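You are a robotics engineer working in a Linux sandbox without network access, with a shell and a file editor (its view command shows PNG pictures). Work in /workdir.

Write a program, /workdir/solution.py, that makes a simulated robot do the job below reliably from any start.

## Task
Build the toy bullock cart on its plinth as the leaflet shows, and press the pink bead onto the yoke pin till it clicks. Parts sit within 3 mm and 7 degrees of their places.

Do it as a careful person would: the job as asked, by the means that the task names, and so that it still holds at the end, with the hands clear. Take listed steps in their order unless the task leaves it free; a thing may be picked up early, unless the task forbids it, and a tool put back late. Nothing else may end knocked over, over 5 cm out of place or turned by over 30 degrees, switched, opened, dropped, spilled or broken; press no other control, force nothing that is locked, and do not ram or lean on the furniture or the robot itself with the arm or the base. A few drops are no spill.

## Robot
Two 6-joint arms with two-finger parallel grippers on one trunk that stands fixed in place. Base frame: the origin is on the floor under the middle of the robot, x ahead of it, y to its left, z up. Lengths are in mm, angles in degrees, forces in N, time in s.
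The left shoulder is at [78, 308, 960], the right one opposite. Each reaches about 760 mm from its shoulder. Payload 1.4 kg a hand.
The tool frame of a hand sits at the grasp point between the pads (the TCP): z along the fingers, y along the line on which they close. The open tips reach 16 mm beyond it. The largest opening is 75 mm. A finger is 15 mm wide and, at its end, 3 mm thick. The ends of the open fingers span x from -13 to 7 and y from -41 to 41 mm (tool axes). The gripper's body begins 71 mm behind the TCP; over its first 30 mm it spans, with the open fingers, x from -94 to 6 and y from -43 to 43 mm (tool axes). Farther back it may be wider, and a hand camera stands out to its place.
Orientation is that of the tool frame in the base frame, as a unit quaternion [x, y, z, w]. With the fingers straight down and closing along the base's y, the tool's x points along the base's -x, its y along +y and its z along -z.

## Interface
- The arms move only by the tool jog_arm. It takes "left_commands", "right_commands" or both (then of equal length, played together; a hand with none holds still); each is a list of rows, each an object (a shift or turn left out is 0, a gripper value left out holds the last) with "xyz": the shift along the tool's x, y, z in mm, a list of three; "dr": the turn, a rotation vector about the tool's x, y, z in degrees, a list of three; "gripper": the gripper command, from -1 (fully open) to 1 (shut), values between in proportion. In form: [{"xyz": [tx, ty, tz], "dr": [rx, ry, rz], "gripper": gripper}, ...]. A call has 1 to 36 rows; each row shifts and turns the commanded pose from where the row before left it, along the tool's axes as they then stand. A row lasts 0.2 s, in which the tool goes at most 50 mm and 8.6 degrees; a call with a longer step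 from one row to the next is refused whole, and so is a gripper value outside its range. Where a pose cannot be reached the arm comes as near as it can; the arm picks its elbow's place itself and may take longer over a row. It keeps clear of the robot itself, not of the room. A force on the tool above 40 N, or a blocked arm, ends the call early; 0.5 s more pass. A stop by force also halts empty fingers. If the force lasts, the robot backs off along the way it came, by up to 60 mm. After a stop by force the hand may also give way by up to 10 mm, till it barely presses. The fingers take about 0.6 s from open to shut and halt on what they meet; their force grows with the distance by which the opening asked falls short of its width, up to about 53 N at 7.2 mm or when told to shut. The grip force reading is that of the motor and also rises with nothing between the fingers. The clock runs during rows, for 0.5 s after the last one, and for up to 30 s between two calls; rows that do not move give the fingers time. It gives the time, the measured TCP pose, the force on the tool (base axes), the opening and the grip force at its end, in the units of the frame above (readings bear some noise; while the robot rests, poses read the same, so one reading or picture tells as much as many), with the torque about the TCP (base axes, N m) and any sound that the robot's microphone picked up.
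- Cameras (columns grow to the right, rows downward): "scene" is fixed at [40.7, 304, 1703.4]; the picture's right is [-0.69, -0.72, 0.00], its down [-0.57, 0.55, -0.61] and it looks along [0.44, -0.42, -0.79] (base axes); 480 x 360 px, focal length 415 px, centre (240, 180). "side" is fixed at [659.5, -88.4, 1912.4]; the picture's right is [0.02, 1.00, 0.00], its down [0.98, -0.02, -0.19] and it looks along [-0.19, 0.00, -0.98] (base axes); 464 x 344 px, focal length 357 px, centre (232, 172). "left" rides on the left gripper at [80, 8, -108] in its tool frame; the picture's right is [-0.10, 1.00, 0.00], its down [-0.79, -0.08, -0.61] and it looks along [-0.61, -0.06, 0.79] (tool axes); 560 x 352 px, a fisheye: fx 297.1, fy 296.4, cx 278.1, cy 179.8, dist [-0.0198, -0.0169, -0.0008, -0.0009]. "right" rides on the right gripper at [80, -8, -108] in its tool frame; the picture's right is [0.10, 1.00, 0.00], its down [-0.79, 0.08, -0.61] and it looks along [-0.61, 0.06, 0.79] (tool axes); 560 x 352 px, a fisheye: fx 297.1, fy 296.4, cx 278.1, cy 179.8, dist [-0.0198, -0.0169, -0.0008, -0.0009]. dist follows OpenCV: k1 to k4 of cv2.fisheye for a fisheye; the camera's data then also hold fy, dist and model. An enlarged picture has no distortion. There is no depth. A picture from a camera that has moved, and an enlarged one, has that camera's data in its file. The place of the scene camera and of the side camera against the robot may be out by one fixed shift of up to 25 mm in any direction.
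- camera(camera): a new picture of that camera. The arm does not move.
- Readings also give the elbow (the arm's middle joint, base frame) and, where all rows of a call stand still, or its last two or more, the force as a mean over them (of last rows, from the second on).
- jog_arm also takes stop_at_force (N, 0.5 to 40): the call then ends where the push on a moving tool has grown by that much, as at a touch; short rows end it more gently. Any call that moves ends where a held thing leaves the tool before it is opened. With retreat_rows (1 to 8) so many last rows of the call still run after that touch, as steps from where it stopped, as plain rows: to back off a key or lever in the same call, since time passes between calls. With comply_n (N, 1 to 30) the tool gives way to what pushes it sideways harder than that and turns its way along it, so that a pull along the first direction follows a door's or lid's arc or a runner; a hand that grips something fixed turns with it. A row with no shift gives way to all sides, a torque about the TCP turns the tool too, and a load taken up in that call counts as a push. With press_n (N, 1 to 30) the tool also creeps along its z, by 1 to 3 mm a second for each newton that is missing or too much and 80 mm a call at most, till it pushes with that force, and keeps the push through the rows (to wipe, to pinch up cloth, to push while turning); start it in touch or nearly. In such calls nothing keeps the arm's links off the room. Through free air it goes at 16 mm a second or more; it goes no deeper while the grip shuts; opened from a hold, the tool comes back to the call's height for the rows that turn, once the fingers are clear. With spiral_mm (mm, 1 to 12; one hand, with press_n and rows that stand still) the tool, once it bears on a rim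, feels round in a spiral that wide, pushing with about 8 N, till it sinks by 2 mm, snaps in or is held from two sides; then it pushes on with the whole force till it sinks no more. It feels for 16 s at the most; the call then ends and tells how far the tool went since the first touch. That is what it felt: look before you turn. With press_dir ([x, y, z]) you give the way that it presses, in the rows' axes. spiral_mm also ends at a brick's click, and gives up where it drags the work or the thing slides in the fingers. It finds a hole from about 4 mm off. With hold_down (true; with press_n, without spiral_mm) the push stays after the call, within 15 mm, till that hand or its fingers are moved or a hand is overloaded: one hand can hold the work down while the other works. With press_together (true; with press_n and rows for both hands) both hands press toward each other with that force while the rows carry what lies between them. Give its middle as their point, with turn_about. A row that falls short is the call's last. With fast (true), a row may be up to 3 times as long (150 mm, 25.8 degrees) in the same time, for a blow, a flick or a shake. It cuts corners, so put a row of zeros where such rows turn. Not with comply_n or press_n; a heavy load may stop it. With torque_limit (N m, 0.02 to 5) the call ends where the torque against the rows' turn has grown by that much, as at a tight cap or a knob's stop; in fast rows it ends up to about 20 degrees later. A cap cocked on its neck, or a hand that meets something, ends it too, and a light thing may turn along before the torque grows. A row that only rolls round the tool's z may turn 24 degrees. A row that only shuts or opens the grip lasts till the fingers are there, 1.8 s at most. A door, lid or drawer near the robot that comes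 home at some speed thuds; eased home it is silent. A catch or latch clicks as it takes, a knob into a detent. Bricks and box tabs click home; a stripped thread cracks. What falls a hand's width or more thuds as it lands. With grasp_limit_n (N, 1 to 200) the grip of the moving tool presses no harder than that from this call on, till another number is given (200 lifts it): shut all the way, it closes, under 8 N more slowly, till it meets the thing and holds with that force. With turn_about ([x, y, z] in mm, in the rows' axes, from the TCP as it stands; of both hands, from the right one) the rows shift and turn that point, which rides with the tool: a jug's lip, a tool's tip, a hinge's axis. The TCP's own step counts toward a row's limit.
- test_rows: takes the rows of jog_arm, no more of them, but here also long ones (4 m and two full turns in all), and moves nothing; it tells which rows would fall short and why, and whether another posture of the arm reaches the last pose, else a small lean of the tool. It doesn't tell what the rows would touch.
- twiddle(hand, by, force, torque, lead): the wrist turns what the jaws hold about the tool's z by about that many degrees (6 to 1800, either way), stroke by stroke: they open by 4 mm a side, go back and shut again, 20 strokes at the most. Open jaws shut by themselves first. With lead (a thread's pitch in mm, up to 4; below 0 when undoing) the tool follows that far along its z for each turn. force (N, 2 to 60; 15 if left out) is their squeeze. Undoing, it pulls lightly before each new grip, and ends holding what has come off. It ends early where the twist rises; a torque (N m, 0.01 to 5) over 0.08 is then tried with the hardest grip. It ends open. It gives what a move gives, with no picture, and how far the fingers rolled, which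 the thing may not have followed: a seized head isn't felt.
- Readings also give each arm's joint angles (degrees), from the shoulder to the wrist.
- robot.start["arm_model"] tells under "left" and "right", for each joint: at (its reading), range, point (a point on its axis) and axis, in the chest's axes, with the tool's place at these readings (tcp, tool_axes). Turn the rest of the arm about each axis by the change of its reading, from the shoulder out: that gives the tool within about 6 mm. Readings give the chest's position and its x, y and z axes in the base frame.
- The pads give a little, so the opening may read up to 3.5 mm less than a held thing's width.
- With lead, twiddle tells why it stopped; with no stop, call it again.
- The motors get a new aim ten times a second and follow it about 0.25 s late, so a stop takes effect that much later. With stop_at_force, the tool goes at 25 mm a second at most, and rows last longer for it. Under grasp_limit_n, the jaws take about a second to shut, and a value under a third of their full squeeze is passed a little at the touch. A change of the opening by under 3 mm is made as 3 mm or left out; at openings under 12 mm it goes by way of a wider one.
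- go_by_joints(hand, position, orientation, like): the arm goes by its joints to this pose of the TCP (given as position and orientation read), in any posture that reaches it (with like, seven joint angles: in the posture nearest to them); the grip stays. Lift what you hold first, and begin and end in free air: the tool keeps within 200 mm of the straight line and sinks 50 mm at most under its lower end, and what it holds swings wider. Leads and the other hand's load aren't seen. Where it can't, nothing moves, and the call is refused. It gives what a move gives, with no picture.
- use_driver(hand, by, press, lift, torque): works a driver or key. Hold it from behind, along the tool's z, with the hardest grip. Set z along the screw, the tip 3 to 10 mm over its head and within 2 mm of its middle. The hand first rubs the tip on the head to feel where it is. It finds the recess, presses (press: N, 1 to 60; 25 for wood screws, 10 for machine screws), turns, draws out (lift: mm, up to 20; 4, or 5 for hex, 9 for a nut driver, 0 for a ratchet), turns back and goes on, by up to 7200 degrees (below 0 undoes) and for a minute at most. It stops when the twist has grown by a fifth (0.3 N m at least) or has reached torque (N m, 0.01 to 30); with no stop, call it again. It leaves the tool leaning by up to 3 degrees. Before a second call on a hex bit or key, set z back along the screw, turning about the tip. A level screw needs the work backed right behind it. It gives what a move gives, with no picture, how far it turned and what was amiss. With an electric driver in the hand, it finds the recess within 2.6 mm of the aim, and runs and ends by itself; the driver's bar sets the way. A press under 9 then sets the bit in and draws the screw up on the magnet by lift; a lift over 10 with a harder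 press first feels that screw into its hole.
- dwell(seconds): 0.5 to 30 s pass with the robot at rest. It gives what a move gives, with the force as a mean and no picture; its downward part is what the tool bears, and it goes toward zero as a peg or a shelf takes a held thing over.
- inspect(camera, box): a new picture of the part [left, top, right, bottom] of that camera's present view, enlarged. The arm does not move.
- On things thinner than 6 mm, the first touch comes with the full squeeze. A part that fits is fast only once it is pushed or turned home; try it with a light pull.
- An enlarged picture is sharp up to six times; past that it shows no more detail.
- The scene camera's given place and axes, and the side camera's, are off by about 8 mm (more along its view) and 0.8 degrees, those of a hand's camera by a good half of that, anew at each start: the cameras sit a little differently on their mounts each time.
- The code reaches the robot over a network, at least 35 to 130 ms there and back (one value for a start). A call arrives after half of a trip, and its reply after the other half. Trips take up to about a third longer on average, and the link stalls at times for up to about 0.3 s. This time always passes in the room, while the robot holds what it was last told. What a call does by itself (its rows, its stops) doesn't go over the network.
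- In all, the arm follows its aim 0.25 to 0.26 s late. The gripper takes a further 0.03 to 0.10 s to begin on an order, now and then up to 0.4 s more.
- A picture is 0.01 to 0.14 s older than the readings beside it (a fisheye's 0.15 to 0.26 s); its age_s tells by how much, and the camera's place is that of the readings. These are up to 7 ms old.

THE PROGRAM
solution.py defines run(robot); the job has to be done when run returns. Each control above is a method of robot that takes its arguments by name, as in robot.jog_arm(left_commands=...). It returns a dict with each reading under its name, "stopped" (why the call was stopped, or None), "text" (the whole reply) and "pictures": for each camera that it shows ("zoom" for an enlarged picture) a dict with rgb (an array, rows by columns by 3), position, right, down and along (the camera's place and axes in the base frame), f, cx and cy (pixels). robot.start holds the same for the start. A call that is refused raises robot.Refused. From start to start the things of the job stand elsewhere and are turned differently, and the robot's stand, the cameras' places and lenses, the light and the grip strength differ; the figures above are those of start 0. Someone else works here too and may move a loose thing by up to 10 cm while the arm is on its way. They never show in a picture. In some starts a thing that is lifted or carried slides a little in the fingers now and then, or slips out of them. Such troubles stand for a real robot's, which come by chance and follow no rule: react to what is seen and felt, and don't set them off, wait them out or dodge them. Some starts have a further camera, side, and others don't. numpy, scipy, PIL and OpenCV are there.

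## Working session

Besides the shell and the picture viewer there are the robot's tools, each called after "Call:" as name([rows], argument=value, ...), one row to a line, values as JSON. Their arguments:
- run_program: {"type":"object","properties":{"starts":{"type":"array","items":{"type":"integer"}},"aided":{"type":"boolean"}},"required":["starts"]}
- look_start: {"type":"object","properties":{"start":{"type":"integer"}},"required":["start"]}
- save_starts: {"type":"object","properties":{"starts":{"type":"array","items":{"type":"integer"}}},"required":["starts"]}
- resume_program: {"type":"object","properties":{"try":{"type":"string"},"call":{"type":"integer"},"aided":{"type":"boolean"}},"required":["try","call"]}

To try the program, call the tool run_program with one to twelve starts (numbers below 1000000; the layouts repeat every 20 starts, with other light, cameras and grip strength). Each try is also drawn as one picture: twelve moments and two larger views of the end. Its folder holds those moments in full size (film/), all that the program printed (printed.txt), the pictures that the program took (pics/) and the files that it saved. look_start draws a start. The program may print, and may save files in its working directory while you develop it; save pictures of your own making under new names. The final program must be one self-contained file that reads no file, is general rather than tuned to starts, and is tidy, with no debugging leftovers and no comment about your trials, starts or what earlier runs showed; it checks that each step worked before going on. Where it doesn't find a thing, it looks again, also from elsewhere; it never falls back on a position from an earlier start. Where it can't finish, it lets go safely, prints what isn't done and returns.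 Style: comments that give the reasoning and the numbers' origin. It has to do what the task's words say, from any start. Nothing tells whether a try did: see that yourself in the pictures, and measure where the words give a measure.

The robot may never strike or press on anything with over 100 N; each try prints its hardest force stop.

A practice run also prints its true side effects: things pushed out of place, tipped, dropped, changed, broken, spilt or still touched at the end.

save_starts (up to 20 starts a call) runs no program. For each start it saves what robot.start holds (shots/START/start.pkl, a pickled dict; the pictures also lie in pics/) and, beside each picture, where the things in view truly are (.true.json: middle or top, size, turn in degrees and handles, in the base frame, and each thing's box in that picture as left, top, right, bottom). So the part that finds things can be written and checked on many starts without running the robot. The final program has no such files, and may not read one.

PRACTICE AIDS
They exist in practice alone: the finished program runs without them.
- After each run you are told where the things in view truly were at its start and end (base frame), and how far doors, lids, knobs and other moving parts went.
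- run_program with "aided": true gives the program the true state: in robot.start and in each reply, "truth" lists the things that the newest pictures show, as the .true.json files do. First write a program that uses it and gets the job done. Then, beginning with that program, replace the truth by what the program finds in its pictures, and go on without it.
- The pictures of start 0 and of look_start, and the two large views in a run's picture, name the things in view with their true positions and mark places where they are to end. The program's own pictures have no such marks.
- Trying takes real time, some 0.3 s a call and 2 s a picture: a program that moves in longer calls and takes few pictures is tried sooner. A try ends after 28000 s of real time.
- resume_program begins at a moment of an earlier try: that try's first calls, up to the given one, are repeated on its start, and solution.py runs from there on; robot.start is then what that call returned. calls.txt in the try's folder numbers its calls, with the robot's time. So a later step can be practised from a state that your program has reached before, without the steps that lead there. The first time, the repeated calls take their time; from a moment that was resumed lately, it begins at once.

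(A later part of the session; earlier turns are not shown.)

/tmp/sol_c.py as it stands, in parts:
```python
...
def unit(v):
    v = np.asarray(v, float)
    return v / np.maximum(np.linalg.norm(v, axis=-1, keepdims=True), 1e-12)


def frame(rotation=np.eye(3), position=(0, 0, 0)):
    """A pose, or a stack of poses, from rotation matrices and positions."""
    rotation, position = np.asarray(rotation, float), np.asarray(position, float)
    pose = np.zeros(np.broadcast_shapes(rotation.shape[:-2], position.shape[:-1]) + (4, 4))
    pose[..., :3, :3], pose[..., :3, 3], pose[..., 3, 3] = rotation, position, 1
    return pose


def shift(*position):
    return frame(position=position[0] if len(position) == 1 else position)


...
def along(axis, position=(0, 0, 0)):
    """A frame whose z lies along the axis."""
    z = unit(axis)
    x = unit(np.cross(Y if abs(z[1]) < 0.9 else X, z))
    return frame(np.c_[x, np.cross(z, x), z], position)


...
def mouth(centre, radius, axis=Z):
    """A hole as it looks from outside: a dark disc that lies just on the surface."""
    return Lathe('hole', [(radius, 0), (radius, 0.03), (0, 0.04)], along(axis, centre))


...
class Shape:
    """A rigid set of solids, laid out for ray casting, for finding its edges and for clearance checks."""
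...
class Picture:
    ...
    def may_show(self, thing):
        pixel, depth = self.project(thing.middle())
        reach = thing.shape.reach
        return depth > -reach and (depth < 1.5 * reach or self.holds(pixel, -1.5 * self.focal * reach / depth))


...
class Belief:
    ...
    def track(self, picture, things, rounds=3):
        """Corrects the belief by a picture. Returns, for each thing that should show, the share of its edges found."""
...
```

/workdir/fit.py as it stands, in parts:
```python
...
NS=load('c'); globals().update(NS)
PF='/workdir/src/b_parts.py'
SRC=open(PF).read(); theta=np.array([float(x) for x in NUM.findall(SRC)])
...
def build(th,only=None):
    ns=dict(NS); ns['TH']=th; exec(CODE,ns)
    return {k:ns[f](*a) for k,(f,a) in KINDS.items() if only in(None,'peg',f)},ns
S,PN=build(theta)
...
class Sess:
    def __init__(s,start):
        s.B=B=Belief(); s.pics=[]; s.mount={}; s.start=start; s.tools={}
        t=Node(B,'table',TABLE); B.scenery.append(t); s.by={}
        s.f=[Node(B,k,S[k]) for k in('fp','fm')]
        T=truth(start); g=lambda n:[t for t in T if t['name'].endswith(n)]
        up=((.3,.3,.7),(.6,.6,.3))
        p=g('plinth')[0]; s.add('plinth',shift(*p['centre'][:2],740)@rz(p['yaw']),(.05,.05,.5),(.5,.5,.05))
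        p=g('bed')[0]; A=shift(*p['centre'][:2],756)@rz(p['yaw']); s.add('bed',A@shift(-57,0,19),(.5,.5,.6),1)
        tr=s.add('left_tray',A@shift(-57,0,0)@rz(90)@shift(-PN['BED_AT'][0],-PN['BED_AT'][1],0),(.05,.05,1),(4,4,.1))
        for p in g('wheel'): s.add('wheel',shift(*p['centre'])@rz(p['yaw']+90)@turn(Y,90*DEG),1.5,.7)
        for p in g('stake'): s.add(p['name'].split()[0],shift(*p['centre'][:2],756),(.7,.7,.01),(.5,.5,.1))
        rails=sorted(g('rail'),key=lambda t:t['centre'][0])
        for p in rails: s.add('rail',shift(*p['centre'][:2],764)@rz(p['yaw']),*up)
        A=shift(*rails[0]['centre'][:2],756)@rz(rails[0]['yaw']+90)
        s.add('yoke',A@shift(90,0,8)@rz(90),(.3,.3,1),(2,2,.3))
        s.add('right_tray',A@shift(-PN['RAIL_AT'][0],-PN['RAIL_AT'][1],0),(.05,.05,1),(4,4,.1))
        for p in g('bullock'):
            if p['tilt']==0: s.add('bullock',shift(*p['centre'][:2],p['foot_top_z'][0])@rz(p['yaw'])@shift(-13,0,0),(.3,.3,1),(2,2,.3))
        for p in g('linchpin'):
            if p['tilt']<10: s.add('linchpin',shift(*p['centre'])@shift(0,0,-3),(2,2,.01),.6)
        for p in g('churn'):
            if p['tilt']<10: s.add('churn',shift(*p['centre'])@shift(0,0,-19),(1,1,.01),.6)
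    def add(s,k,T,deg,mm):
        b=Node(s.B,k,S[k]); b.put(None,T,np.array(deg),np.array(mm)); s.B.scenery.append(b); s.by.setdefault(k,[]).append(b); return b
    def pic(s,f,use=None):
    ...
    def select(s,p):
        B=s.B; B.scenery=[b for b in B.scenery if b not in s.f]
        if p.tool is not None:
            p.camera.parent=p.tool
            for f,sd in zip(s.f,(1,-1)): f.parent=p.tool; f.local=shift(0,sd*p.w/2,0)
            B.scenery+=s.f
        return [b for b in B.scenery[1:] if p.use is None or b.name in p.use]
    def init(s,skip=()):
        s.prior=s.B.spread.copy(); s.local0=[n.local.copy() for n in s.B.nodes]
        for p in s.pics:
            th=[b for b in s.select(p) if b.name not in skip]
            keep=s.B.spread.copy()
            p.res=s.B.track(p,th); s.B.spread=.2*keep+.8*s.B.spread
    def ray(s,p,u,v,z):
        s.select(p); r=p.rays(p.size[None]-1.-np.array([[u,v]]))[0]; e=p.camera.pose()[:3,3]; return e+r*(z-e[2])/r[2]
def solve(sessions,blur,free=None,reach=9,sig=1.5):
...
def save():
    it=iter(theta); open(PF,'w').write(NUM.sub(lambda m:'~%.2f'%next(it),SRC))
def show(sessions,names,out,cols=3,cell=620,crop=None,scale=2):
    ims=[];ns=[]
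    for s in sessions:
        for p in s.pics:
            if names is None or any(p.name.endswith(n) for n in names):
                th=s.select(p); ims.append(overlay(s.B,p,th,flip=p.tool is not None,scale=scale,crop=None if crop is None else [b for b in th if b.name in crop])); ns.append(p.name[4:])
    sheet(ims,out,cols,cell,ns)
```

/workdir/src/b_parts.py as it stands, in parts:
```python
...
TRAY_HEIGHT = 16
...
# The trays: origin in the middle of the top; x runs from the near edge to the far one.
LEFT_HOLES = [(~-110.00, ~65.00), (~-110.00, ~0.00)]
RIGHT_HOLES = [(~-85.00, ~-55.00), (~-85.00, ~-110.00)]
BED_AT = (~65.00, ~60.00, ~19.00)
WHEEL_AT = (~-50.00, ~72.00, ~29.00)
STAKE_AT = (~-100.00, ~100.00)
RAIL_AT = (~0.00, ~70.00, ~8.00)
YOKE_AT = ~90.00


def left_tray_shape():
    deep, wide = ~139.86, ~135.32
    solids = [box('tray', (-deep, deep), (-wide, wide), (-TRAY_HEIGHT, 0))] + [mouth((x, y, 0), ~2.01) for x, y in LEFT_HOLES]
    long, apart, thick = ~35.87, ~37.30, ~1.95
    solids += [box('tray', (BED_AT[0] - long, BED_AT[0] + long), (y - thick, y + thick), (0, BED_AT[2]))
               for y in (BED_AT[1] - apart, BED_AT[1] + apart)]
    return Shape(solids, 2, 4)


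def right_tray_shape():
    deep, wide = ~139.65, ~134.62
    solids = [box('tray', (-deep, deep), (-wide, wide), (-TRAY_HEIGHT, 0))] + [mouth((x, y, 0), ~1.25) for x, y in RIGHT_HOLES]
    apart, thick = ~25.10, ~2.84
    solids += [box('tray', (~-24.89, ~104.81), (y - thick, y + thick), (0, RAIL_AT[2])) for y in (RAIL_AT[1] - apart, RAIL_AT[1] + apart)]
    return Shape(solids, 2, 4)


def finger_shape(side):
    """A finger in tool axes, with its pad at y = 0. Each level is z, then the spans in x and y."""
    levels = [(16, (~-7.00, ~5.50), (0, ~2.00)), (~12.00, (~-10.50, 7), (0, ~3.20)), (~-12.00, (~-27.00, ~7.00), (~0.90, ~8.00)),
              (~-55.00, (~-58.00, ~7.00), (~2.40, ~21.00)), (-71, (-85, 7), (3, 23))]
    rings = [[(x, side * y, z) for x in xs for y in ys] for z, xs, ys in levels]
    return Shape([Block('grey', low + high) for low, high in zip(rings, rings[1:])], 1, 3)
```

View /workdir/v/a.png

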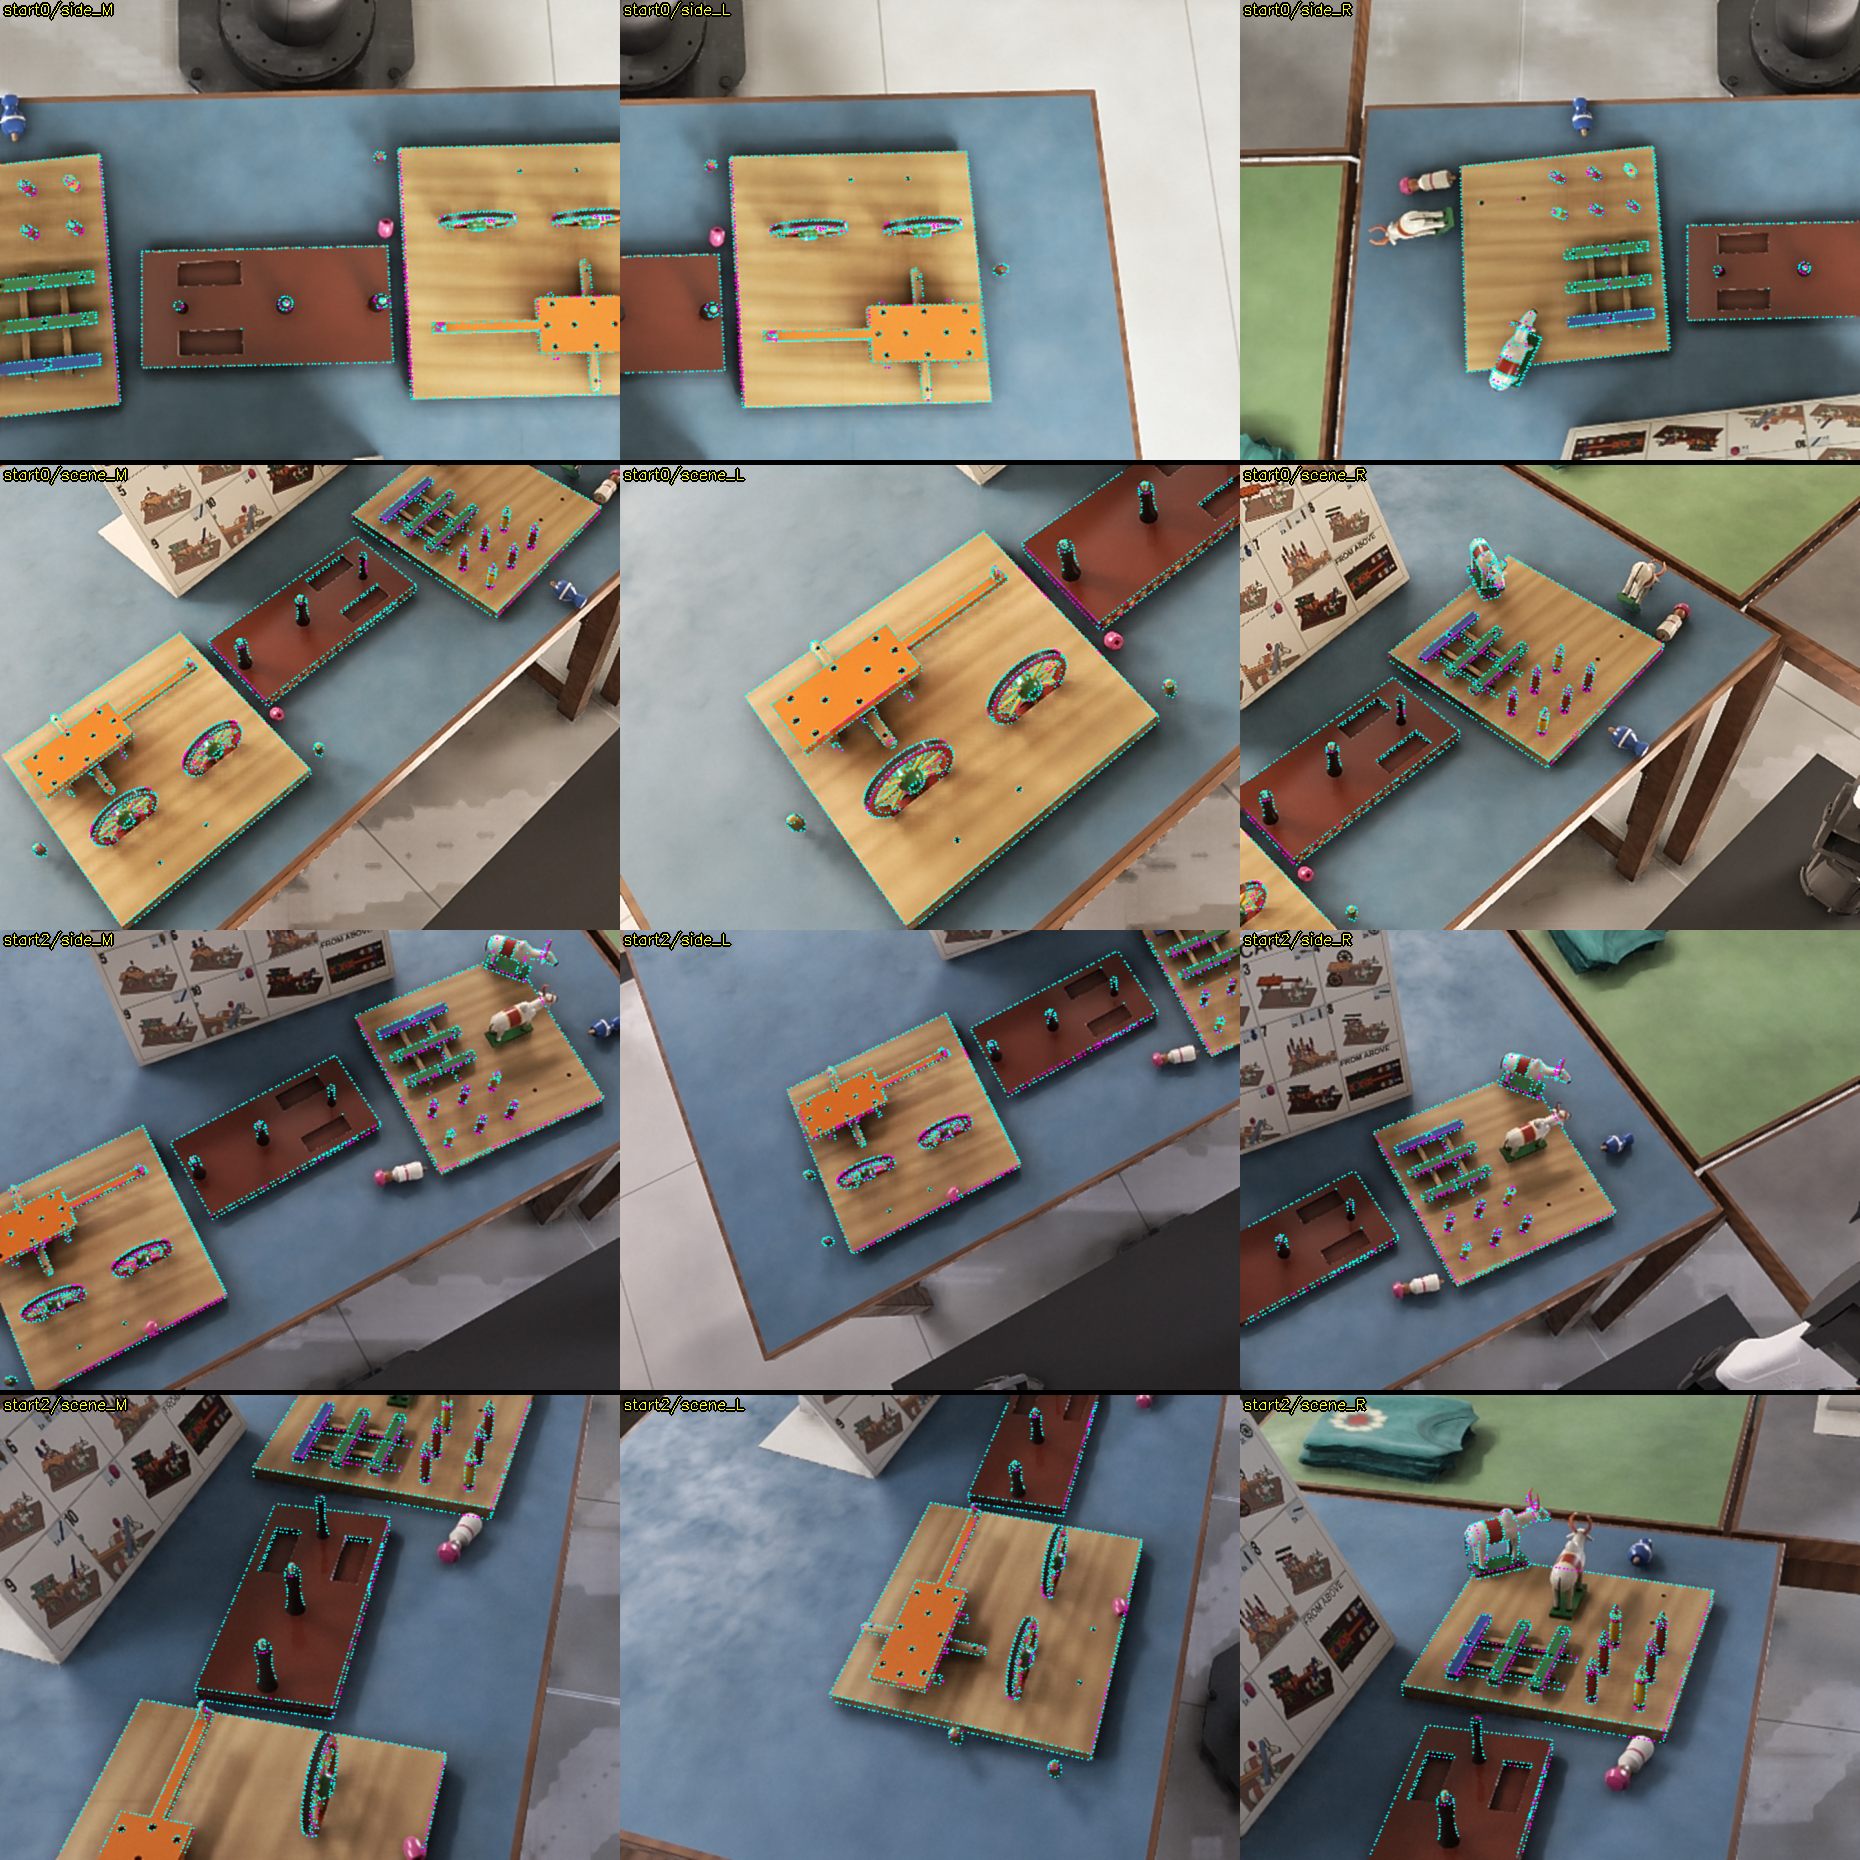

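```bash
cd /workdir && python3 - <<'EOF'
import re
s=open('src/b_parts.py').read()
a=s.index('LEFT_HOLES ='); b=s.index('def finger_shape')
s=s[:a]+'''LEFT_HOLES = [(~-110.00, ~65.00), (~-110.00, ~0.00)]
RIGHT_HOLES = [(~-85.50, ~-50.00), (~-85.50, ~-105.00)]
BED_AT = (65, 60, 20)
WHEELS_AT = [(-50, 65.5, 29.2), (-50, -59.5, 29.2)]
STAKES_AT = [(x, y, 0) for x in (-105.5, -55.5) for y in (105, 55, 5)]       # the first and the last are yellow
RAILS_AT = [(-0.5, 63, 8), (44.5, 63, 8)]
YOKE_AT = (89.5, 63.5, 8)
TRAY_HALF = np.array([140, 135])


def tray_shape(holes, radius, battens):
    return Shape([box('tray', *np.outer(TRAY_HALF, (-1, 1)), (-TRAY_HEIGHT, 0))] + [mouth((x, y, 0), radius) for x, y in holes]
                 + [box('tray', xs, (y - 3, y + 3), (0, height)) for xs, y, height in battens], 2, 4)


def left_tray_shape():
    return tray_shape(LEFT_HOLES, ~2.40, [((~29.00, ~101.00), y, BED_AT[2]) for y in (~23.00, ~97.00)])


def right_tray_shape():
    return tray_shape(RIGHT_HOLES, ~3.00, [((~-20.00, ~105.00), y, YOKE_AT[2]) for y in (~40.00, ~88.00)])


'''+s[b:]
open('src/b_parts.py','w').write(s)
s=open('fit.py').read()
s=s.replace("shift(-PN['RAIL_AT'][0],-PN['RAIL_AT'][1],0),(.05,.05,1),(4,4,.1)","shift(.5,-63,0),(.05,.05,.7),(1,1,.1)").replace("0),(.05,.05,1),(4,4,.1))","0),(.05,.05,.7),(1,1,.1))").replace("shift(-57,0,19)","shift(-57,0,20)")
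s=s.replace("if only in(None,'peg',f)","if only in(None,'peg','tray_shape',f)")
open('fit.py','w').write(s)
EOF
cat > sess.py <<'EOF'
import sys; sys.path.insert(0,'/workdir')
import fit; from fit import *
def ls(pat): return sorted(f[len('/workdir/runs/'):-4] for f in glob.glob('/workdir/runs/'+pat+'.pkl') if not f.endswith('_f.pkl'))
def lying(s,k,pn,a,b,z,back):
    p=[p for p in s.pics if p.name.endswith(pn)][0]; A,Bb=s.ray(p,*a,z),s.ray(p,*b,z); u=unit(Bb-A)
    return late(s,k,along(u,A+u*back),(3,3,3),(2,2,1.))
def late(s,k,T,deg,mm):
    old=s.B.spread.copy(); b=s.add(k,T,deg,mm); n=len(old)
    P=np.zeros_like(s.B.spread); P[:n,:n]=s.prior; P[n:,n:]=s.B.spread[n:,n:]; s.prior=P; s.local0.append(b.local.copy())
    for p in s.pics:
        s.select(p)
        if p.may_show(b) and p.tool is not None:
            keep=s.B.spread.copy(); s.B.track(p,[b]); s.B.spread=keep
    return b
def sessions(cal=False):
    ss=[]
    for st,pats in((0,['004_start0/*_0','004_start0/*_[1-4]','009_start0/own*']),(4,['012_start4/[bp]*','012_start4/churn*','012_start4/calL'+('*' if cal else '0[0-5]')]),(9,['012_start9/[bp]*','012_start9/churn*','012_start9/calR'+('*' if cal else '0[0-5]')])):
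        s=Sess(st); ss.append(s)
        for pat in pats:
            for f in ls(pat): s.pic(f)
        s.init()
    s0,s4,s9=ss
    lying(s0,'driver','driver_1',(320,414),(510,369),752,9)
    lying(s4,'linchpin','pinA0',(391,332),(226,309),746,12); lying(s4,'linchpin','pinB0',(201,296),(346,379),746,12)
    lying(s4,'bead','bead0',(245,362),(322,353),764,0)
    lying(s9,'churn','churnL0',(308,158),(240,344),753,9)
    p=[p for p in s9.pics if p.name.endswith('bullL0')][0]
    a,b=s9.ray(p,298,253,765),s9.ray(p,168,364,765); x=unit(b-a); z=np.cross(Z,x); m=s9.ray(p,188,210,753)
    if z@(m-a)<0: z=-z
    c=(a+b)/2; c[2]=753
    late(s9,'bullock',frame(np.c_[x,np.cross(z,x),z],c),3,(3,3,1))
    return ss
EOF
cat > /tmp/f2.py <<'EOF'
import sys; sys.path.insert(0,'/workdir')
from sess import *
ss=sessions()
for s in ss:
    print([(p.name.split('/')[1],round(float(np.mean([v for k,v in p.res.items() if k.name[0]!='f'] or [0])),2)) for p in s.pics])
for b in (4,3,3,2.5,2,2,1.5): solve(ss,b,reach=12,sig=.7)
save()
show(ss,'0/bedtop_0 bedside_1 bedside_2 wheel_1 wheel2_0 plinthL_1 stakes_1 rails_1 plinthR_1 driver_1 pinB0 4/bead0 churnL0 bull1 bullL0 own_half'.split(),'a',4,490)
EOF
time python3 /tmp/f2.py
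```

```text
[('bedside_0', 0.19), ('bedtop_0', 0.18), ('bull_0', 0.67), ('driver_0', 0.81), ('plinthL_0', 0.6), ('plinthR_0', 0.74), ('rails2_0', 0.75), ('rails_0', 0.74), ('stakes_0', 0.67), ('wheel2_0', 0.67), ('wheel_0', 0.71), ('bedside_1', 0.19), ('bedside_2', 0.29), ('bedside_3', 0.11), ('bedside_4', 0.02), ('bedtop_1', 0.4), ('bedtop_2', 0.68), ('bedtop_3', 0.78), ('driver_1', 0.83), ('plinthL_1', 0.62), ('plinthL_2', 0.62), ('plinthR_1', 0.77), ('rails2_1', 0.6), ('rails2_2', 0.69), ('rails_1', 0.74), ('rails_2', 0.69), ('stakes_1', 0.62), ('stakes_2', 0.67), ('wheel2_1', 0.85), ('wheel2_2', 0.68), ('wheel_1', 0.65), ('wheel_2', 0.78), ('own_half', 0.55), ('own_open', 0.64), ('own_shut', 0.62)]
[('bead0', 0.74), ('bead1', 0.73), ('bedlow0', 0.37), ('bedlow1', 0.5), ('bullL0', 0.47), ('pinA0', 0.87), ('pinA1', 0.84), ('pinB0', 0.89), ('plinth0', 0.75), ('churn0', 0.72), ('churn1', 0.74), ('calL00', 0.72), ('calL01', 0.74), ('calL02', 0.71), ('calL03', 0.78), ('calL04', 0.64), ('calL05', 0.8)]
[('bead0', 0.76), ('bull0', 0.69), ('bull1', 0.73), ('bull2', 0.71), ('bullL0', 0.74), ('bullL1', 0.69), ('bullL2', 0.69), ('bullL3', 0.7), ('plinth0', 0.6), ('churnL0', 0.9), ('calR00', 0.68), ('calR01', 0.72), ('calR02', 0.71), ('calR03', 0.74), ('calR04', 0.71), ('calR05', 0.7)]
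step 2.19 {'bed': 0.68, 'left_tray': 0.7, 'wheel': 0.67, 'linchpin': 0.61, 'fp': 0.81, 'fm': 0.81, 'rail': 0.76, 'yoke': 0.79, 'right_tray': 0.79, 'bullock': 0.75, 'driver': 0.6, 'plinth': 0.78, 'red': 0.79, 'yellow': 0.79, 'bead': 0.75, 'churn': 0.78}
step 1.66 {'bed': 0.66, 'left_tray': 0.7, 'wheel': 0.67, 'linchpin': 0.62, 'fp': 0.82, 'fm': 0.81, 'rail': 0.75, 'yoke': 0.79, 'right_tray': 0.8, 'bullock': 0.73, 'driver': 0.58, 'plinth': 0.76, 'red': 0.8, 'yellow': 0.79, 'bead': 0.77, 'churn': 0.76}
step 1.21 {'bed': 0.66, 'left_tray': 0.71, 'wheel': 0.68, 'linchpin': 0.61, 'fp': 0.83, 'fm': 0.83, 'rail': 0.77, 'yoke': 0.8, 'right_tray': 0.8, 'bullock': 0.75, 'driver': 0.58, 'plinth': 0.77, 'red': 0.81, 'yellow': 0.8, 'bead': 0.84, 'churn': 0.8}
step 0.71 {'bed': 0.64, 'left_tray': 0.7, 'wheel': 0.67, 'linchpin': 0.61, 'fp': 0.83, 'fm': 0.82, 'rail': 0.75, 'yoke': 0.79, 'right_tray': 0.79, 'bullock': 0.75, 'driver': 0.57, 'plinth': 0.75, 'red': 0.79, 'yellow': 0.79, 'bead': 0.84, 'churn': 0.79}
step 0.78 {'bed': 0.62, 'left_tray': 0.69, 'wheel': 0.65, 'linchpin': 0.58, 'fp': 0.82, 'fm': 0.81, 'rail': 0.73, 'yoke': 0.78, 'right_tray': 0.77, 'bullock': 0.73, 'driver': 0.56, 'plinth': 0.73, 'red': 0.78, 'yellow': 0.77, 'bead': 0.84, 'churn': 0.78}
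step 0.68 {'bed': 0.62, 'left_tray': 0.69, 'wheel': 0.65, 'linchpin': 0.56, 'fp': 0.82, 'fm': 0.82, 'rail': 0.73, 'yoke': 0.78, 'right_tray': 0.77, 'bullock': 0.74, 'driver': 0.55, 'plinth': 0.73, 'red': 0.78, 'yellow': 0.77, 'bead': 0.85, 'churn': 0.79}
step 0.63 {'bed': 0.59, 'left_tray': 0.67, 'wheel': 0.62, 'linchpin': 0.54, 'fp': 0.81, 'fm': 0.8, 'rail': 0.68, 'yoke': 0.75, 'right_tray': 0.75, 'bullock': 0.7, 'driver': 0.53, 'plinth': 0.7, 'red': 0.76, 'yellow': 0.74, 'bead': 0.84, 'churn': 0.78}
real	1m39.851s
user	2m32.615s
sys	0m1.079s
```

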